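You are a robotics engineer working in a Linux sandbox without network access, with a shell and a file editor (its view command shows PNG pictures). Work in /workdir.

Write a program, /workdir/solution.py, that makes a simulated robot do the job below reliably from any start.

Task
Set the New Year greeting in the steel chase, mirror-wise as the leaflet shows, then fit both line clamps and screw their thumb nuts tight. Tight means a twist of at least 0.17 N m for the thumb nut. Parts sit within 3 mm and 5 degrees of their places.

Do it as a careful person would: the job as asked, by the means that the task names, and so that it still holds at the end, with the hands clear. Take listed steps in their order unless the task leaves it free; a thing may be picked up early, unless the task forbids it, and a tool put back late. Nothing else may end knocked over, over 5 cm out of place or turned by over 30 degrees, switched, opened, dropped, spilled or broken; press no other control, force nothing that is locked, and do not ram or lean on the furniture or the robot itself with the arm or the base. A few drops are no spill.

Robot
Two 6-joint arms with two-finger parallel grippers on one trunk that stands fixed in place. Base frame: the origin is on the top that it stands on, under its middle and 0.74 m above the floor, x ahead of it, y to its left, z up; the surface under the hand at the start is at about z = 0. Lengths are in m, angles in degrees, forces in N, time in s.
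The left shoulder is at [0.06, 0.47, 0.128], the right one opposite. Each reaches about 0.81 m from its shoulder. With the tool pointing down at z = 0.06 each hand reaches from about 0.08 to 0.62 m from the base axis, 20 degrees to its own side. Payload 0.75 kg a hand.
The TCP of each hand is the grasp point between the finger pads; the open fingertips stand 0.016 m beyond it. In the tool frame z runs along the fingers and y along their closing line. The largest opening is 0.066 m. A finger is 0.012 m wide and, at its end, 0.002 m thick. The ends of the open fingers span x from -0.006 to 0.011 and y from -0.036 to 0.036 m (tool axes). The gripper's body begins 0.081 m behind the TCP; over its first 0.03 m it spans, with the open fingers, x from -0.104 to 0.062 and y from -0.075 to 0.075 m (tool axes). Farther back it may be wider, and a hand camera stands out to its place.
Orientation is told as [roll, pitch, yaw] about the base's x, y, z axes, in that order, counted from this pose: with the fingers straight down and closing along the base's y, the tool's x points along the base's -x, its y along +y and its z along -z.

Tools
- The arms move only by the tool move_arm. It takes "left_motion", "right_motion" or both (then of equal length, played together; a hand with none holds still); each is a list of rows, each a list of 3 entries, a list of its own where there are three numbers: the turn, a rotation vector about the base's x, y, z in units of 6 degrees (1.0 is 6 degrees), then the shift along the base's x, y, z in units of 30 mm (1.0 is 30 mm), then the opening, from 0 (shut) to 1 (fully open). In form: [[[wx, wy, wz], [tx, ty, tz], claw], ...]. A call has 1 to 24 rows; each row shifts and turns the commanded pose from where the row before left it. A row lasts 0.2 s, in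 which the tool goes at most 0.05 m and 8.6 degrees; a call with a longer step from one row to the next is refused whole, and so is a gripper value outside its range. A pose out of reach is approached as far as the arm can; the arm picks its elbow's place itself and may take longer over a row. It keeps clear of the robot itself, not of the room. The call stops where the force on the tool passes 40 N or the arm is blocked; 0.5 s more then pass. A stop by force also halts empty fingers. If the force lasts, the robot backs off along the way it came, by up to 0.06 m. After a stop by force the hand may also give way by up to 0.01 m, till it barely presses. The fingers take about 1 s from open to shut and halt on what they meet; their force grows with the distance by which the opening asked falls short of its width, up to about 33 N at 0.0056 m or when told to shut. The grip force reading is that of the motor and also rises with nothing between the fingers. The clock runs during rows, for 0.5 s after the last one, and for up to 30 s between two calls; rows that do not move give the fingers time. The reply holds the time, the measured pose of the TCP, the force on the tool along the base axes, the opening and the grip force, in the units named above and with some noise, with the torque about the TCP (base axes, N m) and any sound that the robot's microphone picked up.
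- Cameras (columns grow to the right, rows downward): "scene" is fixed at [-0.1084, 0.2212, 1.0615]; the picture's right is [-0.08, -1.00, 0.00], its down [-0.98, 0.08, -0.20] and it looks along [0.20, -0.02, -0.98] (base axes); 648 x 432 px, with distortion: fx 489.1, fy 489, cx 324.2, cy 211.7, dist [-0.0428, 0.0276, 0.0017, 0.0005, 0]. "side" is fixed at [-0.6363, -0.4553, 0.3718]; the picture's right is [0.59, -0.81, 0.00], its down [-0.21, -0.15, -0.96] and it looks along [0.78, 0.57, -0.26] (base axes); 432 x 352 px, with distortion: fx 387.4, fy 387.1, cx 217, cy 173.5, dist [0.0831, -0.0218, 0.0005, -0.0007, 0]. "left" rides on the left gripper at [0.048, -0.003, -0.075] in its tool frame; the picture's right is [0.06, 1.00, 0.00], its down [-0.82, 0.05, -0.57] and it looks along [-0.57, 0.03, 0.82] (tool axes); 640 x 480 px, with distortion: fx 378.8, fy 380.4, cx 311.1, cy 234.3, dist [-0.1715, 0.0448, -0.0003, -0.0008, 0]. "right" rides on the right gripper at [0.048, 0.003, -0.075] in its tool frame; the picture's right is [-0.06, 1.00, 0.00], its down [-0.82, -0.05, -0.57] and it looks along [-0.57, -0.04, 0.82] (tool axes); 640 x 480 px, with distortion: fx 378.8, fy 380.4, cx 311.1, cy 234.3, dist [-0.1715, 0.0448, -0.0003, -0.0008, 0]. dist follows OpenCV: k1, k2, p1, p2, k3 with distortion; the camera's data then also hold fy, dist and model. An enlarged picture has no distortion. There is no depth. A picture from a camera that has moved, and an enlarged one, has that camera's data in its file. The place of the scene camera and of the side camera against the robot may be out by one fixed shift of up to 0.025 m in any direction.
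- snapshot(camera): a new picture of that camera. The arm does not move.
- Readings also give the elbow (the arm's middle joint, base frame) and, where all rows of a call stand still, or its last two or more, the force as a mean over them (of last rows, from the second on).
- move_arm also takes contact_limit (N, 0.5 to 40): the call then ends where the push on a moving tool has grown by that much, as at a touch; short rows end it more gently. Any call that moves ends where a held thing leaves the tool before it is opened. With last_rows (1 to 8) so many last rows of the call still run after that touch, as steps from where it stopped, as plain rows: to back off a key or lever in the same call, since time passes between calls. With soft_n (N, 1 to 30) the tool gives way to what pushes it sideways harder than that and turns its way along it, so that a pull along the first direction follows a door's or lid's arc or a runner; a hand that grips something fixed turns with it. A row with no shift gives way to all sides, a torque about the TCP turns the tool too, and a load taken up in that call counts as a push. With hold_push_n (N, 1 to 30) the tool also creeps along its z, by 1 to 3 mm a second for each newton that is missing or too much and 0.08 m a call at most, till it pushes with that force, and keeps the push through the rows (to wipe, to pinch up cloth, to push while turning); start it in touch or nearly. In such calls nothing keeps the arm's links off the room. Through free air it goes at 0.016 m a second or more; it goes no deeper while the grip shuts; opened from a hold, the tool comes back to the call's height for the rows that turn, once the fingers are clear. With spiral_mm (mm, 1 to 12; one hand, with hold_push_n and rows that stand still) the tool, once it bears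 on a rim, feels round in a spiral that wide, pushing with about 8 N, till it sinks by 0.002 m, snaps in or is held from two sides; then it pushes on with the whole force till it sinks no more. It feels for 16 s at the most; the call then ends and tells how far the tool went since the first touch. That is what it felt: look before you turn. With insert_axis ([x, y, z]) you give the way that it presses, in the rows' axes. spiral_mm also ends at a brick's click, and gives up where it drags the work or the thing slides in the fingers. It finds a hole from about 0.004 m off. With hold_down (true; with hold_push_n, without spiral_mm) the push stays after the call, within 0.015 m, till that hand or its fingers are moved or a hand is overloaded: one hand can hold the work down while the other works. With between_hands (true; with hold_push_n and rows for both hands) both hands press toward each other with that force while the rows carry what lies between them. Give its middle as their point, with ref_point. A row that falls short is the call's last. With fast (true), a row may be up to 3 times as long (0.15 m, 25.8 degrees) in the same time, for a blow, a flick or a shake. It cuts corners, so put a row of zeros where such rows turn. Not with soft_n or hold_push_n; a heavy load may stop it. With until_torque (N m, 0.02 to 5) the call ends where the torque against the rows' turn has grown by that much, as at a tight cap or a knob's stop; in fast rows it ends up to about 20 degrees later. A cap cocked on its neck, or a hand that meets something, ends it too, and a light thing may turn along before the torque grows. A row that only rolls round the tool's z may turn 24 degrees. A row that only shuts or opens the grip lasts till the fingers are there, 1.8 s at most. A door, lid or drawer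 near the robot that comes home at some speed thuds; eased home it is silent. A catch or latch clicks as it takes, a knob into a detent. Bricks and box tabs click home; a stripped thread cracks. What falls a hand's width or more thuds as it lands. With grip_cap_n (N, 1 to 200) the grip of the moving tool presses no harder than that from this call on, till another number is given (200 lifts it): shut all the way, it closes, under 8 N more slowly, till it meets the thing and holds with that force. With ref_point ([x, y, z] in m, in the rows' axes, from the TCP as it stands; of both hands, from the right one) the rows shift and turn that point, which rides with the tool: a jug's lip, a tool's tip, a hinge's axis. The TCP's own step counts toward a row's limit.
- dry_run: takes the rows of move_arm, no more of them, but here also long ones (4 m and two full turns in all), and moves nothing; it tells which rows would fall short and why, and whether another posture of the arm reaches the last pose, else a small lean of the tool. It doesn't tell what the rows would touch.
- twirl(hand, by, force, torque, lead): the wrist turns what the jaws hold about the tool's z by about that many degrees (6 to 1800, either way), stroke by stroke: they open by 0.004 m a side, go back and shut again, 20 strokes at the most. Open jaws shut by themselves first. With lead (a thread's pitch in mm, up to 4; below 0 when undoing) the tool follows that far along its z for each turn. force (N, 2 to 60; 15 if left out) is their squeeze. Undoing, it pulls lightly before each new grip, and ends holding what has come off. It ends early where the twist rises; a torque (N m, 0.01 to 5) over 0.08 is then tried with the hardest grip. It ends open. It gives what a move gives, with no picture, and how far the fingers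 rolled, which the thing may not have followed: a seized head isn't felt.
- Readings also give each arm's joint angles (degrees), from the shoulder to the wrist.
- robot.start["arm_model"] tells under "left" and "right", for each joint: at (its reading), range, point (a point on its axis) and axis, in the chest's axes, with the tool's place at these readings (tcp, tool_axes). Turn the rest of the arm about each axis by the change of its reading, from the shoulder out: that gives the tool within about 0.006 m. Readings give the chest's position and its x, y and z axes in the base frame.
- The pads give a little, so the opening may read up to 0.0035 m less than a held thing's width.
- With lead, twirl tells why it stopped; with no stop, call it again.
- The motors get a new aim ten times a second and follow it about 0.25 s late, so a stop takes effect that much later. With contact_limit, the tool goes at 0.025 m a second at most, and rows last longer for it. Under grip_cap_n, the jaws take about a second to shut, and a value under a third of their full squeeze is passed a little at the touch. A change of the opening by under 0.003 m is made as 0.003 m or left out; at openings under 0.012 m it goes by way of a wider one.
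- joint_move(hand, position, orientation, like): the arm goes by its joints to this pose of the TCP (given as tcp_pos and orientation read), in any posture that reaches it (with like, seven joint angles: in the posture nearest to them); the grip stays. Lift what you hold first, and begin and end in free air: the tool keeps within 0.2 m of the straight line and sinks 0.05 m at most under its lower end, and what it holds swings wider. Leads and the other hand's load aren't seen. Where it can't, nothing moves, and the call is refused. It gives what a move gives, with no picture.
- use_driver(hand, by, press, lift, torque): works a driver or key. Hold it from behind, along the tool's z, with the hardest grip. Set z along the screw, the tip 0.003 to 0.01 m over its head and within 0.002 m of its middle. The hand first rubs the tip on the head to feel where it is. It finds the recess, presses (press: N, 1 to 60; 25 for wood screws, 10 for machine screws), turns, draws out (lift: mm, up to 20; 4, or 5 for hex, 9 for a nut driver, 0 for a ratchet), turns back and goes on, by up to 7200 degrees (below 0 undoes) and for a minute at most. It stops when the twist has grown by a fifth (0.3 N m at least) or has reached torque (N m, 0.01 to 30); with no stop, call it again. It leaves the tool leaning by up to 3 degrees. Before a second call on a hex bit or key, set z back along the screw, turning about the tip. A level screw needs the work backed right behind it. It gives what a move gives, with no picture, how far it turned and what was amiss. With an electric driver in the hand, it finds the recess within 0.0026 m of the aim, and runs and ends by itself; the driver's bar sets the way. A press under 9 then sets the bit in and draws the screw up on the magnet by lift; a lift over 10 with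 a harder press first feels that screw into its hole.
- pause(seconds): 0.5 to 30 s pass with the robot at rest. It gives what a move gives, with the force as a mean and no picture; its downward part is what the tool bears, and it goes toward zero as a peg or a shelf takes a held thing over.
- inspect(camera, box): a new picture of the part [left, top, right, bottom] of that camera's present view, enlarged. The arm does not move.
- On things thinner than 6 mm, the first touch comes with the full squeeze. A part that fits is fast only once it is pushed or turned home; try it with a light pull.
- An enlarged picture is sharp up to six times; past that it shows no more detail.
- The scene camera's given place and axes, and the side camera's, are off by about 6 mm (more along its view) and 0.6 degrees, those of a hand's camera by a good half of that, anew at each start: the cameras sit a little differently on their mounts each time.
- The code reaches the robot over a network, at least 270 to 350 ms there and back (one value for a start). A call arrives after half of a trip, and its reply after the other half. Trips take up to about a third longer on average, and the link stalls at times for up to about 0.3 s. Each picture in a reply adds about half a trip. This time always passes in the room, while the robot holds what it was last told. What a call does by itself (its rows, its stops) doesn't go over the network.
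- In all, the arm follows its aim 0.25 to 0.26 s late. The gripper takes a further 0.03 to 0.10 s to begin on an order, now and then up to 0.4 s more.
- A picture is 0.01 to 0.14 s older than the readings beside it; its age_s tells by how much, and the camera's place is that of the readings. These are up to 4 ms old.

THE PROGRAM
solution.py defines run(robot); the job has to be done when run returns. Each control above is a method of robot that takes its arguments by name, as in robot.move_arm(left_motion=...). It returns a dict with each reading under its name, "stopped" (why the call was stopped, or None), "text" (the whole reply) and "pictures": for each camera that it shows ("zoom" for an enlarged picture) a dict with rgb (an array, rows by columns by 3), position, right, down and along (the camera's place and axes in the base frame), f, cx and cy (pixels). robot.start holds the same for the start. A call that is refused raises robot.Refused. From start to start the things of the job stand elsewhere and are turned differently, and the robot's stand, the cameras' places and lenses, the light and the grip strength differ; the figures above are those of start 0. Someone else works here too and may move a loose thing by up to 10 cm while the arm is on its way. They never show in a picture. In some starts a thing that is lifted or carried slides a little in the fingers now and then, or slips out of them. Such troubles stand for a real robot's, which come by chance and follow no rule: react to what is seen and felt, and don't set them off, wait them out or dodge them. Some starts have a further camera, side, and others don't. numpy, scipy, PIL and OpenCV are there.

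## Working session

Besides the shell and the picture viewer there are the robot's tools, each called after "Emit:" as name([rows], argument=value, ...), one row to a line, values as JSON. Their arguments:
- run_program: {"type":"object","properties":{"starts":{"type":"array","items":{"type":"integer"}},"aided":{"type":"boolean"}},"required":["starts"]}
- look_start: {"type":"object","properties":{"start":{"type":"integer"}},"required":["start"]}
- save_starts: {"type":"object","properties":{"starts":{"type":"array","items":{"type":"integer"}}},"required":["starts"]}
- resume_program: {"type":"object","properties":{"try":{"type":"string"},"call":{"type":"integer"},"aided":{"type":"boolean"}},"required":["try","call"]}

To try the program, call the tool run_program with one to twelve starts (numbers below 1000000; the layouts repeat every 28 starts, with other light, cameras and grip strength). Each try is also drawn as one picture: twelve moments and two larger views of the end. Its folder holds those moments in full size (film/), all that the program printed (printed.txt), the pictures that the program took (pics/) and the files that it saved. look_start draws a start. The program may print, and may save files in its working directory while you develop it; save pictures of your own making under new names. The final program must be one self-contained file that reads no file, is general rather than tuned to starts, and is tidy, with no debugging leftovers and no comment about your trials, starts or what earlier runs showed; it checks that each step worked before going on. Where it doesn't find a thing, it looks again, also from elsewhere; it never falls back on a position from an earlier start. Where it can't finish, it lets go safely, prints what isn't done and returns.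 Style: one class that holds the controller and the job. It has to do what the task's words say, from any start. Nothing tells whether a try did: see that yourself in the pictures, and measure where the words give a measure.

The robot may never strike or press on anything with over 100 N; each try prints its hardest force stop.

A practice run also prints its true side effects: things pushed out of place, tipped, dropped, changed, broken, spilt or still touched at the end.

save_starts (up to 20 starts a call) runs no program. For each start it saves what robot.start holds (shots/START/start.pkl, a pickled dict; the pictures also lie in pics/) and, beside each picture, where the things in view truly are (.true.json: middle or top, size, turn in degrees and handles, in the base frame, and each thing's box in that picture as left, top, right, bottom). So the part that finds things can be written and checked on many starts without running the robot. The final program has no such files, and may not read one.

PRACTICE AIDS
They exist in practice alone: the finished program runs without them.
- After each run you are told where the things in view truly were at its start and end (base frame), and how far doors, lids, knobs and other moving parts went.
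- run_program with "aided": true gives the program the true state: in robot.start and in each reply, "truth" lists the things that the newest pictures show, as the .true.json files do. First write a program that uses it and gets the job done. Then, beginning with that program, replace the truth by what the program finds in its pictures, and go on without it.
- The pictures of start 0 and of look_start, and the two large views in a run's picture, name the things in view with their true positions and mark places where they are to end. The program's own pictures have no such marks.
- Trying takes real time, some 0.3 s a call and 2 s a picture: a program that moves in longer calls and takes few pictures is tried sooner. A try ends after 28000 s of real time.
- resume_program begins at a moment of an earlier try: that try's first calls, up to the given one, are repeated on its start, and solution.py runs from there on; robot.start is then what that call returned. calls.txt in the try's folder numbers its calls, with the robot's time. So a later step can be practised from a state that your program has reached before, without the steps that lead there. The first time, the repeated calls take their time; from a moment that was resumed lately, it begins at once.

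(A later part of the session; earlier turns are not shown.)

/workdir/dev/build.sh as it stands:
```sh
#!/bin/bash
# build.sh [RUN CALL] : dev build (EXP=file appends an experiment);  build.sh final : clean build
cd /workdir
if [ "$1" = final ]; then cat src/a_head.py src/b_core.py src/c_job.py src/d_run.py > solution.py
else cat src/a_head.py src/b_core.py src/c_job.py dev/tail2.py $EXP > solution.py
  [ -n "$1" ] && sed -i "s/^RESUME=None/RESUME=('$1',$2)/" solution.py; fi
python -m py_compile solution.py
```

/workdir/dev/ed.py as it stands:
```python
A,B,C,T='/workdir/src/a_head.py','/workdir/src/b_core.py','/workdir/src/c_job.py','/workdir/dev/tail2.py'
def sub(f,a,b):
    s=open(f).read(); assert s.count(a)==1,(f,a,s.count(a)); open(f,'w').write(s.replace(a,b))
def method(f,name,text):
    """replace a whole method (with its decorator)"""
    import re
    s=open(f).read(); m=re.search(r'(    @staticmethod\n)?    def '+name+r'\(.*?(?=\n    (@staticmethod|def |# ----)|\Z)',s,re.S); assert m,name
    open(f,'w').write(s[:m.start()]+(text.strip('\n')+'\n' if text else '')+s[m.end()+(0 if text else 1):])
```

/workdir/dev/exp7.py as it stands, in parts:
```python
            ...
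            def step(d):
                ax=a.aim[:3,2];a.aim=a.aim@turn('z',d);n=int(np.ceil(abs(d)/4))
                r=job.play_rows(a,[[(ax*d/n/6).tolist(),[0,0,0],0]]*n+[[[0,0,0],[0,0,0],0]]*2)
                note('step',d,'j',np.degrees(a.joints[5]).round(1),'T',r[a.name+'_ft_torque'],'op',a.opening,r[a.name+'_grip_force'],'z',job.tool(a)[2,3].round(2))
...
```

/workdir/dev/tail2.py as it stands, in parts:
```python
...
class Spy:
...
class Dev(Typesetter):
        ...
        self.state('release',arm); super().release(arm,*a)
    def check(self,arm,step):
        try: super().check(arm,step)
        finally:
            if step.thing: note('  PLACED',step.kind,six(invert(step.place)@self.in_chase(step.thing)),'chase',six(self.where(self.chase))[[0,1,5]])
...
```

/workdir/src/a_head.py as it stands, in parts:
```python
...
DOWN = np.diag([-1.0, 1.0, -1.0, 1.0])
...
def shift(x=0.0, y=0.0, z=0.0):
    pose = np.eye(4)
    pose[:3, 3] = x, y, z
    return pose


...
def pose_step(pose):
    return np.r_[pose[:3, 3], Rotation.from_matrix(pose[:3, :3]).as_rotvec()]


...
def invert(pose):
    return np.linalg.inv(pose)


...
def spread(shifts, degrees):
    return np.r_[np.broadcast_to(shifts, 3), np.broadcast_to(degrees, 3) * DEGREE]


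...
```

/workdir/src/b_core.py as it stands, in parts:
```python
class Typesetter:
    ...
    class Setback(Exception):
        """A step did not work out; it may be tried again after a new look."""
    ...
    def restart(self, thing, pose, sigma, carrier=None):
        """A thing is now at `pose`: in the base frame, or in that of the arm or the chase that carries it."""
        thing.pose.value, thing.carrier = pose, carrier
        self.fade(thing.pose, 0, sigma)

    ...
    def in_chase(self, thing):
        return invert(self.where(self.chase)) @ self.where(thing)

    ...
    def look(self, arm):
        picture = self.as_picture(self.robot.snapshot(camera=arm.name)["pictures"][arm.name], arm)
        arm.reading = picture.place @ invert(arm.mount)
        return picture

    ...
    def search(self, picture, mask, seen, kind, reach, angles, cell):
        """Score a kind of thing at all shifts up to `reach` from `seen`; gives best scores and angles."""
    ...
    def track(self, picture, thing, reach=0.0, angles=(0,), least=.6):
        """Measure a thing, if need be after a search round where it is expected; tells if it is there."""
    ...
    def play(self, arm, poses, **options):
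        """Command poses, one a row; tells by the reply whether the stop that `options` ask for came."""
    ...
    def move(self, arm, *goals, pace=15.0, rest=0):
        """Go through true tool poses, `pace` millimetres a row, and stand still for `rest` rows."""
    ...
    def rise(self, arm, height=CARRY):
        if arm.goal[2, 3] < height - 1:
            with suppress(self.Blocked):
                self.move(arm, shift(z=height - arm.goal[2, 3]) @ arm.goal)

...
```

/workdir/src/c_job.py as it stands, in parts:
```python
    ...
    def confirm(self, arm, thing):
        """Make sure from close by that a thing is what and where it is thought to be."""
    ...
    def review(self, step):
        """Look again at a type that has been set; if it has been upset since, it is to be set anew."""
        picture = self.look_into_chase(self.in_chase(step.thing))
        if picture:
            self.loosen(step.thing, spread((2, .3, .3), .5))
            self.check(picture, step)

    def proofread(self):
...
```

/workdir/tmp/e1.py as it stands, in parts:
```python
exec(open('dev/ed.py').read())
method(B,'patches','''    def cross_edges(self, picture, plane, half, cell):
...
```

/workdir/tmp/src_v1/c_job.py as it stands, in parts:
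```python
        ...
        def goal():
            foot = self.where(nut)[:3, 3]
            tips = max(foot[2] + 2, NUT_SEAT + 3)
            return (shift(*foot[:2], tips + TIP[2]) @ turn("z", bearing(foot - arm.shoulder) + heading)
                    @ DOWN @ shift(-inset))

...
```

```bash
cd /workdir && sed -n 268,510p src/c_job.py
```

```text
                self.rescue(step.kind, self.where(option.thing)[:3, 3], lying=True)
                raise self.Setback("the space lay on its side")
            step.thing = option.thing
            return option.arm
        self.restage(step, things)
        raise self.Setback(f"no grip takes the {step.kind} straight to its place")

    def restage(self, step, things):
        """Stand one of these things on an emptied place, turned as the chase is, from where it is easy to take on."""
        chase, options = self.where(self.chase), []
        grips = list(self.grips(step, things, (0, 90, 180, 270)))
        grasps = [self.grasp(step, heading, tilt, 2) for heading in (0, 180) for tilt in (0, 24, -24)]
        for near in (chase @ step.place, self.where(things[0])):
            for place in self.free_places(near[:3, 3])[:3]:
                place = place @ turn("z", bearing(chase[:3, 0]))
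                onward = min(self.strain(arm, place @ grasp)
                             + self.strain(arm, chase @ self.destination(arm, step, grasp) @ grasp)
                             for arm in self.arms for grasp in grasps)
                options += [self.transfer(grip, place, min(onward, 6)) for grip in grips]
        option = self.best(options)
        if option:
            self.carry(option)

    def find_head(self, picture, thing):
        """Tell from close by which way round an H stands; its bar lies a little above the middle."""
        seen, mask = self.expect(picture.arm, thing)[0], self.unhidden(picture, self.top(thing))
        prior = np.diag(spread((1, 1, 2), (.5, .5, 2)) ** 2)
        kept, turned = (self.fit(picture, mask, self.shapes[thing.kind], pose, pose, prior, (3, 2, 2))
                        for pose in (seen, seen @ turn("z", 180)))
        if turned.share > kept.share + .06:
            thing.pose.value = thing.pose.value @ turn("z", 180)

    def confirm(self, arm, thing):
        """Make sure from close by that a thing is what and where it is thought to be."""
        picture, before = self.look(arm), self.where(thing)
        finds = self.spot(picture, before[:3, 3], 16)
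        alike = [find for find in finds if find.kind == thing.kind]
        if alike:
            self.adopt(min(alike, key=lambda find: distances(find.pose[:3, 3], before[:2, 3])), thing)
            if thing.kind == "H":
                self.find_head(picture, thing)
        if not (self.track(picture, thing) if alike else not finds and self.track(picture, thing, 3, least=.85)):
            self.lose(thing)
            self.take_stock(picture, before[:3, 3], 110)
            raise self.Setback(f"the {thing.kind} is not where it was")
        if np.linalg.norm(difference(self.where(thing), before) / spread(15, 15)) > 1:
            raise self.Setback(f"the {thing.kind} has been moved")

    def arrive(self, arm, goal, slack):
        """Bring the open hand down to within `slack` of `goal`, going up again if it lands on something or sticks."""
        for again in (False, True, False, True, False):
            self.descend(arm, goal, [0])
            error = (invert(goal) @ self.tool(arm))[:3, 3]
            if (np.abs(error) < slack).all():
                return
            if again or error[2] < -3.5:
                self.move(arm, shift(z=8 - min(error[2], 0)) @ goal)
        raise self.Setback("the fingers do not get into place")

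    def pick(self, arm, thing, grasp):
        arm.claw = self.span(thing, grasp) + 11
        self.travel(arm, self.where(thing) @ grasp)
        self.descend(arm, self.where(thing) @ grasp, [30])
        if thing.kind == "lump":
            self.descend(arm, self.where(thing) @ grasp, [22])
            slack = 2.5, 2.5, 2 if thing.settled else 9
        else:
            self.confirm(arm, thing)
            self.descend(arm, self.where(thing) @ grasp, [GRIP_DEPTHS[thing.kind] + 5])
            slack = 2, 2.5, 3 if thing.misses > 1 else 2 if thing.kind in GLYPHS else 1.3
            thing.misses += 1
            if not self.track(self.look(arm), thing):
                raise self.Setback(f"the {thing.kind} has been moved")
        self.fumbled.append(arm.goal[:3, 1])
        self.arrive(arm, self.where(thing) @ grasp, slack)
        if thing.kind != "lump":
            self.track(self.look(arm), thing)
        self.grip(arm, 0)
        if arm.opening < 6 or abs(arm.opening - self.span(thing, grasp)) > (12 if thing.kind == "lump" else 3):
            raise self.Setback(f"the fingers did not take the {thing.kind} squarely")
        thing.misses, thing.origin, self.fumbled = 0, self.where(thing), []
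        if thing.on_felt:
            self.vacated.append(thing.origin[:3, 3])
        # The pads centre the piece between them and square it up.
        pose = invert(grasp)
        pose[:3, 3] = (invert(self.tool(arm)) @ thing.origin)[:3, 3] * (1, 0, 1) + pose[:3, 3] * (0, 1, 0)
        self.restart(thing, pose, spread((1, .3, .8), (.6, 1.5, .5)), arm)

    def release(self, arm, pose, carrier=None):
        """Let go of what the hand holds, which then rests at `pose`."""
        thing = self.held(arm)
        thing.on_felt = abs(pose[2, 3] - FELT) < 1 and not carrier and thing.kind != "lump"
        self.restart(thing, pose, spread((1.5, .7, .4), (.5, .5, 1)), carrier)
        self.grip(arm, arm.opening + 12)

    def set_down(self, arm, pose):
        """Stand what the hand holds at a pose; a place where it meets something is not tried again."""
        goal, vacated = pose @ invert(self.held(arm).pose.value), self.vacated
        self.travel(arm, goal)
        self.vacated = [place for place in vacated if distances(place, pose[:2, 3]) > 5]
        self.descend(arm, goal, [25, 8])
        self.move(arm, shift(z=-1) @ goal, pace=3)
        self.vacated = vacated
        self.release(arm, pose)
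        self.rise(arm)

    def put_back(self, arm):
        """Stand what the hand holds on the emptied place nearest to where it came from."""
        origin, grasp = self.held(arm).origin, invert(self.held(arm).pose.value)
        places = [place @ turn("z", bearing(origin[:3, 0])) for place in self.free_places(origin[:3, 3])]
        self.set_down(arm, next((place for place in places if self.reaches(arm, place @ grasp)), origin))

    def carry(self, option):
        self.pick(option.arm, option.thing, option.grasp)
        self.set_down(option.arm, option.target)

    # ------------------------------------------------------------------ pieces that have fallen

    def size_up(self, kind, place, lying, known):
        """Look straight down on a stray piece, which shows its outline however it lies; gives it as a lump.

        Steel may mirror the table and not show from there; what is `known` of it then has to do.
        """
        plumb = shift(19, 0, 65) @ hand_pose(0, -20, (0, 0, 0))
        for _ in range(3):
            picture = self.best_view((shift(*place[:2]) @ turn("z", side) @ plumb, 0) for side in range(0, 360, 30))
            if not picture:
                return None
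            strays = [] if lying else self.take_stock(picture, place, 30)
            if not any(stray.sure for stray in strays):
                strays += self.patches(picture, kind, place, 50) or known
            if not strays:
                return None
            stray = min(strays[::-1], key=lambda stray: distances(stray.pose[:3, 3], place[:2]) // 10)
            place, before = stray.pose[:3, 3], place
            if distances(place, before[:2]) < 9:
                break
        pose = shift(*place[:2]) @ turn("z", bearing(stray.pose[:3, 0]))
        floor = max(self.surfaces(picture, self.unhidden(picture), shift(z=8) @ pose, (*stray.sides, 14)))
        lump = self.new_thing("lump", shift(z=floor) @ pose, spread(2, 3), (*stray.sides, 18.0))
        lump.piece, lump.settled = kind, False
        lump.picture = Record(**{**vars(picture), "place": self.camera(picture)})
        return lump

    def lump_grips(self, lump, side, heading, tilt, aside=0.0):
        """Take a lump low down, where the picture shows clear ground for the fingers."""
        low = 2.5 if self.where(lump)[2, 3] > FELT + 1 else 4.0
        grasp = turn("z", side) @ shift(aside, 0, low + 5 * np.sin(abs(tilt) * DEGREE)) @ hand_pose(heading, tilt)
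        goal, half, picture = self.where(lump) @ grasp, self.span(lump, grasp) / 2, lump.picture
        tips = [[(x, way * (half + y), TIP[2] - 5) for x in range(-3, 12, 2) for y in (4, 6, 8, 10)] for way in (-1, 1)]
        ground = sample(picture.image, project(picture, apply(invert(picture.place) @ goal, tips)))
        over_rim = is_felt(ground).mean(1).max() * (self.where(lump)[2, 3] < FELT - 1)
        cost = (min(np.log(ground + 12).std(1).max() * 12, 3) + 3 * self.crowding(lump, grasp, self.where(lump))
                + 6 * over_rim + self.wariness(goal) + abs(aside) / 3)
        return [Record(arm=arm, thing=lump, grasp=grasp, cost=cost) for arm in self.arms if half < 27]

    def removals(self, lump):
        """Ways to take a lump to an emptied place, lying across the arm's reach so that it is easy to turn."""
        places = self.free_places(self.where(lump)[:3, 3])
        askew = bearing(self.in_chase(lump)[0])
        for start, side, tilt in product((0, askew), (0, 90, 180, 270), (0, 15, -15, 30, -30)):
            grips = [self.lump_grips(lump, start + side, 0, tilt, aside) for aside in (0, 4, -4)]
            for grip, place in product(min(grips, key=lambda grips: sum(grip.cost for grip in grips)), places):
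                across = bearing(place[:3, 3] - grip.arm.shoulder) + 90 * (lump.piece not in ("clamp", "nut"))
                cost = abs(tilt) / 10 + self.span(lump, grip.grasp) / 20
                cost += 2 * lump.settled * (distances(place[:3, 3], self.where(lump)[:2, 3]) < 20)
                for target in (place @ turn("z", across + swing) for swing in (0, 180)):
                    yield self.transfer(grip, target, cost + 3 * self.crowding(lump, grip.grasp, target))

    def pattern(self, lump, side):
        """How patterned one side of a type is that lies in a tray; only its face is not plain."""
        pose = self.where(lump) @ turn("z", side)
        picture = self.best_view((pose @ turn("z", 180 + swing) @ shift(-back, 0, 65) @ DOWN, abs(swing) / 20 + cost)
                                 for swing in (0, 25, -25) for back, cost in ((70, 0), (35, 1)))
        if not picture:
            return .07
        length, width = np.roll(lump.size[:2], side // 90)
        end = [[(length / 2, y * width, z) for y in np.linspace(-.3, .3, 15)] for z in range(3, 12)]
        colours = sample(picture.image, project(picture, apply(invert(self.camera(picture)) @ pose, end)))
        return np.log(colours.sum(2) + 36).std(1).mean()

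    def tops(self, lump):
        """The sides of a lump that may come up, as angles from its length."""
        if lump.piece not in GLYPHS:
            return (0, 180) if lump.piece == "space" else (90, 270)
        patterns = {}
        for side in (0, 180, 90, 270) if lump.size[0] < lump.size[1] + 3 else (0, 180):
            if max(patterns.values(), default=0) < .15:
                patterns[side] = self.pattern(lump, side)
        return [side for side, pattern in patterns.items() if pattern > max(patterns.values()) - .03]

    def turnings(self, lump):
        """Ways to tip a lump over its lower edge, with the hand leaning one way first and then the other."""
        for side in self.tops(lump):
            edge = shift(np.roll(lump.size[:2], side // 90)[0] / 2) @ turn("z", -side)
            for heading, tilt, by in ((0, -35, 79), (0, -30, 72), (180, 43, 79), (180, 40, 72)):
                for grip, swing in product(self.lump_grips(lump, side, heading, tilt), range(0, 360, 30)):
                    target = self.where(lump) @ turn("z", swing) @ shift(7) @ turn("y", -by) @ edge
                    yield self.transfer(grip, target, (79 - by) / 4 + 3 * self.crowding(lump, grip.grasp, target))

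    def rescue(self, kind, place, lying=False, known=()):
        """Take a stray piece to an emptied place in a tray, and turn it there until it stands upright."""
        for moves in range(8):
            lump = self.size_up(kind, place, lying, () if moves else known)
            if not lump:
                return
            lump.settled = moves > 0
            turning = lump.settled and self.best(self.turnings(lump))
            option = turning or self.best(self.removals(lump))
            if option:
                self.carry(option)
            self.lose(lump)
            if not option:
                return
            place, lying = option.target[:3, 3], lying and not turning

    # ------------------------------------------------------------------ putting in place

    def holding(self, arm, place):
        """The tool's pose that brings what it holds to a place in the chase."""
        return self.where(self.chase) @ place @ invert(self.held(arm).pose.value)

    def sight_held(self, arm):
        """Measure the chase and the piece in the fingers, which may have slid; tells if the piece was seen."""
        picture, thing = self.look(arm), self.held(arm)
        tops = [apply(pose, (0, 0, thing.size[2]))
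                for pose in (self.expect(arm, thing)[0], self.seek(picture, thing, 10, (-4, 0, 4)))]
        slid = distances(tops[0], tops[1][:2]) > 1.2
        self.loosen(thing, spread((1.5, .2, 3), (.5, 4, .5)) if slid else spread((.2, .05, .2), (.1, .4, .1)))
        seen = self.track(picture, thing, 10, (-4, 0, 4), .4)
        self.sight_chase(picture)
        return seen

    def thread(self, arm, place, edge, depth):
        """Lower the held piece toward `place` till its foot is `depth` below an edge, feeling for the way in."""
        thing = self.held(arm)
        self.move(arm, self.holding(arm, shift(z=edge - 5.5 - place[2, 3]) @ place), pace=3)
        if self.in_chase(thing)[2, 3] > edge - depth:
            # After the spiral, only a stop tells what the arm's command is.
            lower = [shift(z=-down) @ arm.aim for down in range(2, 12, 2)]
            if not (self.play(arm, [arm.aim] * 2, hold_push_n=4, spiral_mm=3, insert_axis=[0, 0, -1])["stopped"]
                    or self.play(arm, lower, contact_limit=2)["stopped"]):
                arm.goal = self.tool(arm)
```

```bash
cd /workdir && sed -n 1,120p src/b_core.py
```

```text
class Typesetter:
    """The controller and the job."""

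    class Setback(Exception):
        """A step did not work out; it may be tried again after a new look."""

    class Blocked(Setback):
        """The robot's own body or a joint's end kept the arm from its way."""

    def __init__(self, robot):
        self.robot = robot
        self.shapes = {kind: shape_of(kind) for kind in SIZES}
        self.covariance = np.zeros((0, 0))
        self.unknowns = []
        self.things = []
        self.chase = self.new_thing("chase", np.eye(4), spread(1, 1))
        self.steps = job_steps()
        self.setbacks = 0
        self.felt = np.zeros(len(TABLE), bool)
        self.area = np.zeros((0, 2))
        self.vacated, self.last_seen, self.fumbled = [], [], []
        self.arms = [self.new_arm("left", 1), self.new_arm("right", -1)]
        self.take_readings(robot.start)
        for arm in self.arms:
            arm.aim = arm.goal = arm.reading
            arm.mount = invert(arm.reading) @ self.as_picture(robot.start["pictures"][arm.name]).place

    # ------------------------------------------------------------------ estimation

    def unknown(self, value, sigma):
        """Add six numbers to the filter: joint offsets, or the error of a pose."""
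        count = len(self.covariance)
        self.covariance = block_diag(self.covariance, np.diag(sigma ** 2))
        self.unknowns.append(Record(value=value, rows=slice(count, count + 6)))
        return self.unknowns[-1]

    def fade(self, unknown, keep, sigma):
        """Keep that share of what is known about an unknown and let the rest lapse to `sigma`."""
        self.covariance[unknown.rows] *= keep
        self.covariance[:, unknown.rows] *= keep
        self.covariance[unknown.rows, unknown.rows] += (1 - keep ** 2) * np.diag(sigma ** 2)

    def loosen(self, thing, sigma):
        """Allow for a thing's having shifted by about `sigma`."""
        self.covariance[thing.pose.rows, thing.pose.rows] += np.diag(sigma ** 2)

    def restart(self, thing, pose, sigma, carrier=None):
        """A thing is now at `pose`: in the base frame, or in that of the arm or the chase that carries it."""
        thing.pose.value, thing.carrier = pose, carrier
        self.fade(thing.pose, 0, sigma)

    def new_thing(self, kind, pose, sigma, size=None):
        thing = Record(kind=kind, size=np.array(size or SIZES[kind]), pose=self.unknown(pose, sigma), carrier=None,
                       origin=pose, misses=0, merit=1.0, on_felt=False)
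        self.things.append(thing)
        return thing

    def new_arm(self, name, side):
        model = self.robot.start["arm_model"][name]
        chest = np.array(self.robot.start["chest position"])
        axes = np.array(model["axis"])[JOINTS]
        points = (np.array(model["point"])[JOINTS] + chest) * 1000
        along, right = np.array([-.574, .0345 * side, .818]), np.array([.06 * side, .9982, 0])
        seat = frame([right, np.cross(along, right), along], (48, -2.4 * side, -75))
        return Record(name=name, side=side, shoulder=points[1], points=points,
                      axes=axes / np.linalg.norm(axes, axis=1, keepdims=True),
                      zero=np.radians(model["at"])[JOINTS],
                      home=frame(model["tool_axes"], (np.array(model["tcp"]) + chest) * 1000),
                      offsets=self.unknown(np.zeros(6), np.radians([.9, .5, .5, 2.5, 2.0, 2.5])),
                      seat=self.unknown(seat, spread(4, .25)),
                      play=self.unknown(np.eye(4), spread(.5, .15)),
                      reading=None, lag=np.zeros(6), claw=FULL_OPENING, parked=False, calibrated=False)

    @staticmethod
    def kinematics(arm, joints):
        """The tool's pose, and the twist of each joint in the base frame."""
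        pose, twists = np.eye(4), []
        for axis, point, angle in zip(arm.axes, arm.points, joints - arm.zero):
            direction = pose[:3, :3] @ axis
            twists.append(np.r_[np.cross(apply(pose, point), direction), direction])
            pose = pose @ shift(*point) @ step_pose(np.r_[0, 0, 0, axis * angle]) @ shift(*-point)
        return pose @ arm.home, np.array(twists).T

    def joints_for(self, arm, pose):
        azimuth = bearing(pose[:3, 3] - arm.shoulder)
        roll = wrap(bearing(-pose[:3, 0]) - azimuth)
        joints = np.radians([-arm.side * azimuth, 20, 90, 0, 70, arm.side * roll])
        scale = spread(1, 1 / DEGREE * WRIST)
        for _ in range(12):
            reached, twists = self.kinematics(arm, joints)
            slope = scale[:, None] * (adjoint(shift(*-reached[:3, 3])) @ twists)
            error = scale * difference(pose, reached)
            joints = joints + np.clip(np.linalg.solve(slope.T @ slope + 200 * np.eye(6), slope.T @ error), -.4, .4)
            if np.abs(error).max() < .5:
                break
        return joints

    def bend(self, arm, joints, by):
        """What turning the joints a little farther does to the tool's pose."""
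        return self.kinematics(arm, joints + by)[0] @ invert(self.kinematics(arm, joints)[0])

    def tool(self, arm):
        """Where the tool truly is, as far as is known."""
        return self.bend(arm, arm.joints, arm.offsets.value) @ arm.reading @ arm.play.value

    def where(self, thing):
        if thing.carrier is None:
            return thing.pose.value
        return (self.where(self.chase) if thing.carrier is self.chase else self.tool(thing.carrier)) @ thing.pose.value

    def top(self, thing):
        return self.where(thing)[2, 3] + thing.size[2]

    def held(self, arm):
        return next((thing for thing in self.things if thing.carrier is arm), None)

    def pieces(self):
        return [thing for thing in self.things if thing is not self.chase]

    def loose(self):
```

```bash
cd /workdir && sed -n 385,625p src/b_core.py
```

```text
    def surfaces(self, picture, mask, pose, size):
        """The heights of what a box at about this pose may rest on: the felt, the chase or the table."""
        body = picture.clear.copy()
        self.blank(picture, body, pose, size)
        ring = (cv2.erode(body, np.ones((3, 3))) > cv2.erode(body, np.ones((19, 19)))) & (mask > 0)
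        if is_felt(picture.image[ring]).sum() > .3 * ring.sum():
            return [FELT]
        if not self.over_chase(pose[:2, 3]):
            return [0.0]
        across = (invert(self.where(self.chase)) @ pose)[1, 3]
        return [CHASE_TOP] + [SLOT_FLOOR for line in LINES if abs(across - line.y) < SLOT_HALF]

    def standing(self, picture, mask, kind, seen):
        """The upright pose of a fitted piece on what it stands on."""
        camera, top = self.camera(picture), SIZES[kind][2]
        pose = camera @ seen
        level = min(self.surfaces(picture, mask, pose, SIZES[kind]), key=lambda level: abs(level - pose[2, 3]))
        ray = apply(pose, (0, 0, top)) - camera[:3, 3]
        foot = camera[:3, 3] + ray * (level + top - camera[2, 3]) / ray[2] - (0, 0, top)
        return shift(*foot) @ turn("z", bearing(pose[:3, 0]))

    def spot(self, picture, centre, reach, kinds=PIECES):
        """The pieces that a picture shows within reach of a point of the table."""
        level = (SLOT_FLOOR + CHASE_TOP) / 2 if self.over_chase(centre) else FELT
        mask, origin = self.unhidden(picture), invert(self.camera(picture)) @ shift(*centre[:2], level)
        prior, finds = np.diag(spread((2, 2, 3), (1, 1, 6)) ** 2), []
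        for kind in kinds:
            scores = self.search(picture, mask, origin, kind, reach, range(0, REPEATS.get(kind, 360), 10), 1.0)
            for score, place in self.peaks(*scores, 1.0, 8):
                if score < .5:
                    break
                fit = self.fit(picture, mask, self.shapes[kind], origin @ place, origin @ place, prior, (4, 3, 2, 2))
                likeness = self.likeness(picture, mask, kind, fit.seen)
                if fit.shown > .85 and fit.share > (.85 if kind in ("space", "slab") else .7) and likeness > .75:
                    pose = self.standing(picture, mask, kind, fit.seen)
                    finds.append(Record(kind=kind, merit=score * likeness ** 2 - .3 * (kind == "space"),
                                        pose=pose, on_felt=np.isclose(pose[2, 3], FELT)))
        kept = []
        for find in sorted(finds, key=lambda find: -find.merit):
            if (distances(find.pose[:3, 3], [other.pose[:2, 3] for other in kept]) > 10
                    and find.merit > (.75 if find.kind == "nut" else .2)):
                kept.append(find)
        return kept

    def cross_edges(self, picture, plane, half, cell):
        """Where something lies on the chase: it breaks the pattern, which is the same all along."""
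        chase, beside = self.where(self.chase), picture.clear.copy()
        self.blank(picture, beside, chase @ shift(z=CHASE_TOP), (200, 87, 0))
        mask = self.unhidden(picture, 0) * (1 - beside)
        for line in LINES:
            for x, y, size in ((SLOT_END, line.y, (3, 21, 8)), (-SLOT_BACK, line.y, (3, 21, 8)),
                               (-STUD_X, line.y, (9, 9, 23)), (90, -39.5, (3, 8, 8))):
                self.blank(picture, mask, chase @ shift(line.way * x, y, SLOT_FLOOR), size)
        image, clear = self.overhead(picture, mask, plane, half, cell)
        slopes = np.gradient(cv2.GaussianBlur(np.log(image + 12).mean(2), (0, 0), .5, sigmaY=1.5), axis=1)
        marks = np.uint8(np.abs(slopes) > .04) & cv2.erode(np.uint8(clear > .99), np.ones((3, 5)))
        return cv2.morphologyEx(marks, cv2.MORPH_CLOSE, np.ones((3, int(22 / cell) | 1)), borderValue=0)

    def patches(self, picture, kind, centre, reach):
        """Sharp patches in the colour of a kind of piece that no known thing accounts for, as rectangles."""
        mask, chase, cell, grey = self.unhidden(picture, 0), self.where(self.chase), .5, kind in ("space", "nut")
        plane = shift(*centre[:2], 22) @ turn("z", bearing(chase[:3, 0]))
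        view = invert(self.camera(picture)) @ plane, int(reach / cell), cell
        if grey:
            self.blank(picture, mask, chase, self.chase.size)
        image, clear = self.overhead(picture, mask, *view)
        marks = self.cross_edges(picture, *view) if grey else 0
        disc, contours = cv2.getStructuringElement(cv2.MORPH_ELLIPSE, (13, 13)), []
        for cooler in (1.25, 1.1) if grey else (1,):
            coloured = np.uint8(binary_fill_holes(has_colour(kind, image, cooler)) & (clear > .99)) | marks
            contours += cv2.findContours(cv2.morphologyEx(coloured, cv2.MORPH_OPEN, disc),
                                         cv2.RETR_EXTERNAL, cv2.CHAIN_APPROX_NONE)[0]
        contrast, found = cv2.morphologyEx(image, cv2.MORPH_GRADIENT, np.ones((5, 5))).max(2) + 15.0 * marks, []
        for contour in contours:
            middle, sides, angle = cv2.minAreaRect(contour)
            sides, area = (np.array(sides) + 1) * cell, cv2.contourArea(contour) * cell ** 2
            fitting = area > max(100, .6 * sides.prod()) and sides.max() < 1.4 * np.linalg.norm(SIZES[kind])
            if fitting and np.median(contrast[contour[:, 0, 1], contour[:, 0, 0]]) > 14:
                pose = plane @ shift(*(np.array(middle) * cell - reach)) @ turn("z", angle + 90 * sides.argmax())
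                found.append(Stray(kind, pose, np.sort(sides)[::-1], False))
        for slab in self.spot(picture, centre, reach, ["slab"] * (kind == "space")):
            if distances(slab.pose[:3, 3], [self.where(thing)[:2, 3] for thing in self.pieces()]) > 14:
                found.append(Stray(kind, slab.pose, SIZES["slab"][:2], slab.merit > .75 and not slab.on_felt))
        return found

    # ------------------------------------------------------------------ moving

    def command_for(self, arm, goal, ways=np.zeros(6)):
        """What has to be commanded for the tool to come to `goal`, with each joint turning its way, 1 or -1."""
        reach = (distances(apply(goal, (0, 0, -WRIST)), arm.shoulder[:2]) - 400) / 150
        lead = arm.lag + (SAG + ways[:, None] * FRICTION) @ (1, reach) * DEGREE
        return self.bend(arm, self.joints_for(arm, goal), lead - arm.offsets.value) @ goal @ invert(arm.play.value)

    def joint_steps(self, arm, start, end):
        return self.joints_for(arm, end) - self.joints_for(arm, start)

    @staticmethod
    def path(arm, start, end, pace):
        """Poses on the straight way from `start` to `end`, clear of the shoulder and within the wrist's range."""
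        ends = np.array([start[:3, 3], end[:3, 3]]) - arm.shoulder
        azimuths, headings = bearing(ends.T), [bearing(-pose[:3, 0]) for pose in (start, end)]
        swing = np.diff(azimuths + wrap(headings - azimuths))[0]
        first, last = turn("z", -headings[0]) @ start, turn("z", -headings[1]) @ end
        lean, least = difference(last, first)[3:], np.hypot(*ends.T[:2]).min()
        length = np.linalg.norm(ends[1] - ends[0]) * least / np.hypot(*np.linspace(*ends).T[:2]).min()
        count = max(length / pace, (abs(swing) + np.linalg.norm(lean) / DEGREE) / 8.3)
        poses = []
        for part in np.linspace(0, 1, int(count) + 2):
            out = ends[0] + part * (ends[1] - ends[0])
            out[:2] *= max(least / np.hypot(*out[:2]), 1)
            poses.append(turn("z", headings[0] + part * swing) @ step_pose(np.r_[0, 0, 0, part * lean]) @ first)
            poses[-1][:3, 3] = arm.shoulder + out
        return poses

    @staticmethod
    def row(arm, step):
        return [(step[3:] / DEGREE / 6).tolist(), (step[:3] / 30).tolist(), arm.claw / FULL_OPENING]

    def play(self, arm, poses, **options):
        """Command poses, one a row; tells by the reply whether the stop that `options` ask for came."""
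        rows = [self.row(arm, difference(after, before)) for before, after in zip([arm.aim] + poses, poses)]
        for first in range(0, len(rows), 24):
            reply = self.robot.move_arm(**{arm.name + "_motion": rows[first:first + 24]}, **options)
            arm.aim, arm.parked = poses[:first + 24][-1], False
            self.take_readings(reply)
            if reply["stopped"] or "out of reach" in reply["text"]:
                arm.aim, arm.goal = self.command_for(arm, self.tool(arm)), self.tool(arm)
                if not reply["stopped"]:
                    raise self.Blocked(f"the {arm.name} arm does not get there")
                break
        if self.held(arm) and arm.opening < 6:
            raise self.Setback(f"the {self.held(arm).kind} slipped out")
        if reply["stopped"] and (not options or re.search("passed its limit|blocked", reply["stopped"])):
            raise self.Setback(reply["stopped"])
        return reply

    def move(self, arm, *goals, pace=15.0, rest=0):
        """Go through true tool poses, `pace` millimetres a row, and stand still for `rest` rows."""
        poses, start = [arm.aim], self.tool(arm)
        for goal in goals:
            ways = np.clip(self.joint_steps(arm, start, goal) / (.15 * DEGREE), -1, 1)
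            leg = self.path(arm, self.command_for(arm, arm.goal, ways), self.command_for(arm, goal, ways), pace)
            poses += self.path(arm, poses[-1], leg[1], 45)[1:] + leg[2:]
            arm.goal = start = goal
        return self.play(arm, poses[1:] + poses[-1:] * rest)

    def descend(self, arm, goal, heights):
        """Come down to `goal` through free air in stages, learning at each how far the joints still lag."""
        for height in heights:
            self.move(arm, shift(z=height) @ goal, pace=10)
            if np.linalg.norm((arm.goal - self.tool(arm))[:3, 3]) > 20:
                self.start_afresh(arm)
                raise self.Setback(f"the {arm.name} arm fell short")
            arm.lag = np.clip(arm.lag + .6 * self.joint_steps(arm, self.tool(arm), arm.goal), -.03, .03)

    def jump(self, arm, goal):
        """Go by the joints, which also tells for certain what the arm's command is."""
        aim = self.command_for(arm, goal)
        angles = Rotation.from_matrix((aim @ DOWN)[:3, :3]).as_euler("xyz", True)
        like = np.insert(np.degrees(self.joints_for(arm, aim)), 2, 0)
        self.take_readings(self.robot.joint_move(hand=arm.name, position=(aim[:3, 3] / 1000).tolist(),
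                                                 orientation=angles.tolist(), like=like.tolist()))
        arm.aim, arm.goal = aim, goal

    def grip(self, arm, opening):
        arm.claw = opening
        self.play(arm, [arm.aim])

    def rise(self, arm, height=CARRY):
        if arm.goal[2, 3] < height - 1:
            with suppress(self.Blocked):
                self.move(arm, shift(z=height - arm.goal[2, 3]) @ arm.goal)

    def cross(self, arm, goal):
        """Go straight to a pose in free air; where the robot itself is in the way, higher up and by the joints."""
        try:
            self.move(arm, goal, pace=28 if self.held(arm) else 36)
        except self.Blocked:
            self.rise(arm, HIGH)
            self.jump(arm, shift(z=max(HIGH - goal[2, 3], 0)) @ goal)
            self.move(arm, goal)

    def start_afresh(self, arm):
        """Go up into free air and there set the command, which has become uncertain."""
        self.rise(arm)
        self.jump(arm, arm.goal)

    def park(self, arm):
        if not arm.parked:
            self.rise(arm, HIGH)
            self.cross(arm, shift(270, 440 * arm.side, 200) @ DOWN)
            self.jump(arm, arm.goal)
            arm.parked = True

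    def make_room(self, arm):
        self.park(self.arms[arm is self.arms[0]])

    def travel(self, arm, goal):
        """Go to `goal`, or above it, at a height that clears everything on the table."""
        self.make_room(arm)
        self.rise(arm)
        self.cross(arm, shift(z=max(CARRY - goal[2, 3], 0)) @ goal)

    def strain(self, arm, goal):
        """How awkward it is for an arm to come down to a pose; infinite beyond the joints' ranges."""
        wrist = apply(goal, (0, 0, -WRIST)) + (0, 0, max(CARRY - goal[2, 3], 0)) - arm.shoulder
        roll, pitch = abs(wrap(bearing(-goal[:3, 0]) - bearing(goal[:3, 3] - arm.shoulder))), 70
        if np.linalg.norm(wrist) > 592:
            return np.inf
        if goal[2, 2] > -.95:
            pitch, roll = np.abs(np.degrees(self.joints_for(arm, goal)[4:]))
        if roll > 166:
            return np.inf
        overhang = max(self.outside(corner) for corner in apply(goal, BODY[[0, 15, 16, 31]]))
        return (max(np.linalg.norm(wrist) - 530, 0) / 20 + max(210 - np.hypot(*wrist[:2]), 0) / 40
                + max(roll - 90, 0) / 60 + max(35 - pitch, 0) / 6 + max(overhang - 125, 0) / 15)

    def reaches(self, arm, *goals):
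        """Ask the robot whether the arm gets down to these poses without meeting itself."""
        if max(self.strain(arm, goal) for goal in goals) == np.inf:
            return False
        self.make_room(arm)
        rows, start = [], arm.aim
        for goal in goals:
            for end in (self.command_for(arm, shift(z=height) @ goal) for height in (30, -4)):
                poses = self.path(arm, start, end, 1000)
                rows.append(self.row(arm, sum(map(difference, poses[1:], poses))))
                start = end
        short = re.search(r"short: row ([\d, ]+)", self.robot.dry_run(**{arm.name + "_motion": rows})["text"])
        return not short or all(int(row) % 2 for row in re.findall(r"\d+", short[1]))

    def best(self, options):
        """The cheapest of some options whose arm can take up all of its poses, or None."""
        options = list(options)
        for option in options:
            option.cost += sum(self.strain(option.arm, pose) for pose in option.poses) + .2 * option.arm.parked
        for option in sorted(options, key=lambda option: option.cost)[:24]:
            if option.cost < 14 and self.reaches(option.arm, *option.poses):
                return option
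        return None
```

```bash
cd /workdir && grep -h "STOP" runs/04[1-6]_*/notes.txt | sed 's/^\[[^]]*\] //' | cut -c1-60 | sort | uniq -c | sort -rn | head -20; grep -A2 "left the tool" runs/04[4-6]_*/notes.txt | grep -v "left the tool" | grep -v "^--" | sed 's/^[^ ]* [^ ]* //' | cut -c1-70 | sort | uniq -c | sort -rn | head; sed -n 120,135p src/b_core.py; grep -n "def new_step" -A22 src/a_head.py
```

```text
     35 STOP stopped in row 2 (right hand): it sank and bears again,
     23 STOP stopped in row 9 (right hand): the torque grew by the a
     19 STOP stopped in row 2 (left hand): it sank and bears again, 
     14 STOP stopped in row 8 (left hand): the torque grew by the am
     11 STOP stopped in row 9 (left hand): the torque grew by the am
      6 STOP stopped in row 4 (left hand): the held thing left the t
      6 STOP stopped in row 3 (left hand): the held thing left the t
      5 STOP stopped in row 7 (right hand): the torque grew by the a
      5 STOP stopped in row 7 (left hand): the torque grew by the am
      5 STOP stopped in row 4 (right hand): the held thing left the 
      5 STOP stopped in row 3 (right hand): the force on the tool pa
      4 STOP stopped in row 8 (right hand): the torque grew by the a
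      4 STOP stopped in row 3 (right hand): the held thing left the 
      4 STOP stopped in row 10 (left hand): the torque grew by the a
      3 STOP stopped in row 10 (right hand): the torque grew by the 
      2 STOP stopped in row 7 (left hand): the held thing left the t
      2 STOP stopped in row 1 (right hand): the held thing left the 
      2 STOP stopped in row 1 (left hand): the force on the tool pas
      1 STOP stopped in row 7 (right hand): the held thing left the 
      1 STOP stopped in row 3 (right hand): the torque grew by the a
      4 STEP 14 clamp
      4 SETBACK the clamp slipped out
      3 SETBACK the nut slipped out
      2 STEP 5 Y
      2 STEP 15 nut
      2 SETBACK the Y slipped out
      2 SETBACK the 2 slipped out
      1 STEP 9 2
      1 STEP 8 7
      1 STEP 3 P
    def loose(self):
        return [thing for thing in self.pieces() if thing.carrier is None]

    def pending(self):
        return [step for step in self.steps if not step.done]

    def in_chase(self, thing):
        return invert(self.where(self.chase)) @ self.where(thing)

    def over_chase(self, point):
        return (np.abs(apply(invert(self.where(self.chase)), (*point[:2], 0))[:2]) < self.chase.size[:2] / 2).all()

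    def take_readings(self, reply):
        for arm in self.arms:
            reading = shift(*np.array(reply[arm.name + "_tcp_pos"]) * 1000)
            reading[:3, :3] = Rotation.from_euler("xyz", reply[arm.name + "_orientation"], True).as_matrix()
299:def new_step(kind, line, place, before):
300-    return Record(kind=kind, line=line, place=place, before=before, thing=None, tried=False, done=False, proved=False)
301-
302-
303-def job_steps():
304-    """All types, then the clamps, then the nuts, each with its place in the chase."""
305-    types, clamps, nuts = [], [], []
306-    for line in LINES:
307-        edge, before = SLOT_END, None
308-        for kind in line.kinds:
309-            edge -= SIZES[kind][0] + .2
310-            place = shift(line.way * (edge + SIZES[kind][0] / 2), line.y, SLOT_FLOOR)
311-            types.append(new_step(kind, line, place, before))
312-            before = types[-1]
313-        stud = shift(-line.way * STUD_X, line.y) @ turn("z", 90 + 90 * line.way)
314-        clamps.append(new_step("clamp", line, stud @ shift(-CLAMP_HOLE, 0, SLOT_FLOOR), before))
315-        nuts.append(new_step("nut", line, stud @ shift(z=NUT_START), None))
316-    return types + clamps + nuts
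317-
318-
```

```bash
cd /workdir && python - <<'E'
exec(open('dev/ed.py').read())
sub(B,'re.search("passed its limit|blocked", reply["stopped"])','re.search("passed its limit|blocked|left the tool", reply["stopped"])')
method(C,'check','''
    def check(self, picture, step, leeway=0.0):
        """See that a piece that has been let go sits in its place; the next type will close a small gap."""
        arm, thing, step.done = picture.arm, step.thing, False
        if not self.track(picture, thing, 4, (-3, 0, 3)):
            self.rise(arm, arm.goal[2, 3] + 20)
            if not self.track(self.look(arm), thing, 4, (-3, 0, 3)):
                self.confirm(arm, thing)
                self.restart(thing, self.in_chase(thing), spread(.5, .5), self.chase)
        follower = next((other.kind for other in self.steps if other.before is step), None)
        allowed = spread(({"clamp": 1.5, None: 2.5}.get(follower, 8), 1.5, 2), 4) + spread(leeway, leeway)
        if (np.abs(pose_step(invert(shift(.4 * step.line.way) @ step.place) @ self.in_chase(thing))) > allowed).any():
            raise self.Setback(f"the {step.kind} does not sit in its place")
        step.done = True
''')
sub(C,"            self.check(picture, step)\n","            self.check(picture, step, .8)\n")
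sub(T,"    def check(self,arm,step):\n        try: super().check(arm,step)","    def check(self,arm,step,*a):\n        try: super().check(arm,step,*a)")
E
awk 'length>120 {print FILENAME": "FNR}' src/*.py; cat dev/exp17.py; cat > dev/exp20.py <<'E'
_run=run
def run(robot):
    global SPY
    SPY=Spy(robot); job=Dev(SPY); arm=job.arms[0]
    job.move(arm, shift(330,470,25)@DOWN)
    r=job.play(arm,[shift(z=-d)@arm.aim for d in range(2,40,2)],contact_limit=2)
    print(r['stopped'],r['left_ft_force'],r['left_tcp_pos'])
E
EXP=dev/exp20.py dev/build.sh
```

```text
# forced drops at the lift or early in the carry, for a random choice of steps; nuts are only started
LIMIT=40
_approach=Dev.approach
DROPPED=set()
def approach(self,arm,place,clear):
    seed=int(abs(self.robot.start['pictures']['scene']['f'])*1000)%100000
    chosen=set(np.random.default_rng(seed).permutation(17)[:8].tolist())
    rng=np.random.default_rng(seed+self.done*7+1)
    if self.done in chosen and self.done not in DROPPED:
        DROPPED.add(self.done);self.make_room(arm)
        if rng.uniform()<.3:
            self.move(arm,shift(z=rng.uniform(20,50))@arm.goal);self.grip(arm,33);note('DROP',self.held(arm).kind,'lift')
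        else:
            self.rise(arm)
            goal=self.holding(arm,place);goal=shift(z=CARRY-goal[2,3])@goal
            P=self.path(arm,arm.aim,self.command_for(arm,goal),28)
            rows=[self.row(arm,difference(b,a)) for a,b in zip(P,P[1:])][:24]
            k=min(int(rng.uniform(0,10)),len(rows)-1);rows=rows[:k+3]
            for r in rows[k:]: r[2]=.5
            self.take_readings(self.robot.move_arm(**{arm.name+'_motion':rows}))
            arm.goal=self.tool(arm);arm.aim=P[len(rows)];note('DROP',self.held(arm).kind,k,len(P))
        self.grip(arm,0)
    _approach(self,arm,place,clear)
Dev.approach=approach
Dev.screw_nut=lambda self,nut:None
```

Emit:
run_program(starts=[1074], aided=true)

```text
start 1074: the program ran to its end; ended at 7 s after 2 calls; force stops 0; side effects: none; picture: runs/047_start1074/film.png
truly, at the start (base frame, m): steel type chase middle [0.129, 0.009, 0.015], turned -80.0 degrees; blank spacer middle [0.2, -0.188, 0.017], turned -103.0 degrees; letter h type middle [0.185, 0.326, 0.019], turned -90.0 degrees; letter a type middle [0.085, 0.274, 0.019], turned -90.0 degrees; letter p type middle [0.151, -0.177, 0.019], turned -103.0 degrees; letter p type middle [0.035, 0.326, 0.019], turned -90.0 degrees; letter y type middle [0.135, 0.222, 0.019], turned -90.0 degrees; blank spacer middle [0.035, 0.222, 0.017], turned -90.0 degrees; line clamp middle [0.185, 0.251, 0.013], turned -90.0 degrees; star type middle [0.139, -0.228, 0.019], turned -103.0 degrees; figure two type middle [0.188, -0.239, 0.019], turned -103.0 degrees; figure nought type middle [0.078, -0.267, 0.019], turned -103.0 degrees; figure two type middle [0.035, 0.274, 0.019], turned -90.0 degrees; figure seven type middle [0.102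, -0.165, 0.019], turned -103.0 degrees; star type middle [0.085, 0.326, 0.019], turned -90.0 degrees; line clamp middle [0.242, -0.227, 0.013], turned -103.0 degrees
truly, at the end (base frame, m): steel type chase middle [0.129, 0.009, 0.015], turned -80.0 degrees; blank spacer middle [0.2, -0.188, 0.017], turned -103.0 degrees; letter h type middle [0.185, 0.326, 0.019], turned -90.0 degrees; letter a type middle [0.085, 0.274, 0.019], turned -90.0 degrees; letter p type middle [0.151, -0.177, 0.019], turned -103.0 degrees; letter p type middle [0.035, 0.326, 0.019], turned -90.0 degrees; letter y type middle [0.135, 0.222, 0.019], turned -90.0 degrees; blank spacer middle [0.035, 0.222, 0.017], turned -90.0 degrees; line clamp middle [0.185, 0.251, 0.013], turned -90.0 degrees; star type middle [0.139, -0.228, 0.019], turned -103.0 degrees; figure two type middle [0.188, -0.239, 0.019], turned -103.0 degrees; figure nought type middle [0.078, -0.267, 0.019], turned -103.0 degrees; figure two type middle [0.035, 0.274, 0.019], turned -90.0 degrees; figure seven type middle [0.102, -0.165, 0.019], turned -103.0 degrees; star type middle [0.085, 0.326, 0.019], turned -90.0 degrees; line clamp middle [0.242, -0.227, 0.013], turned -103.0 degrees
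stopped in row 8 (left hand): the force on the tool changed by as much as was asked; the commanded pose now lies on the row's line, as far along as the tool got [-2.9, 0.4, 4.4] [0.3287, 0.4703, 0.0186]
```

```bash
cd /workdir && dev/build.sh && cp -r src tmp/src_v12 && du -sh runs && df -h /workdir | tail -1 && rm -rf runs/04[45]_*/pics
```

```text
3.2G	runs
/dev/vda        252G  4.8G   77G   6% /
```

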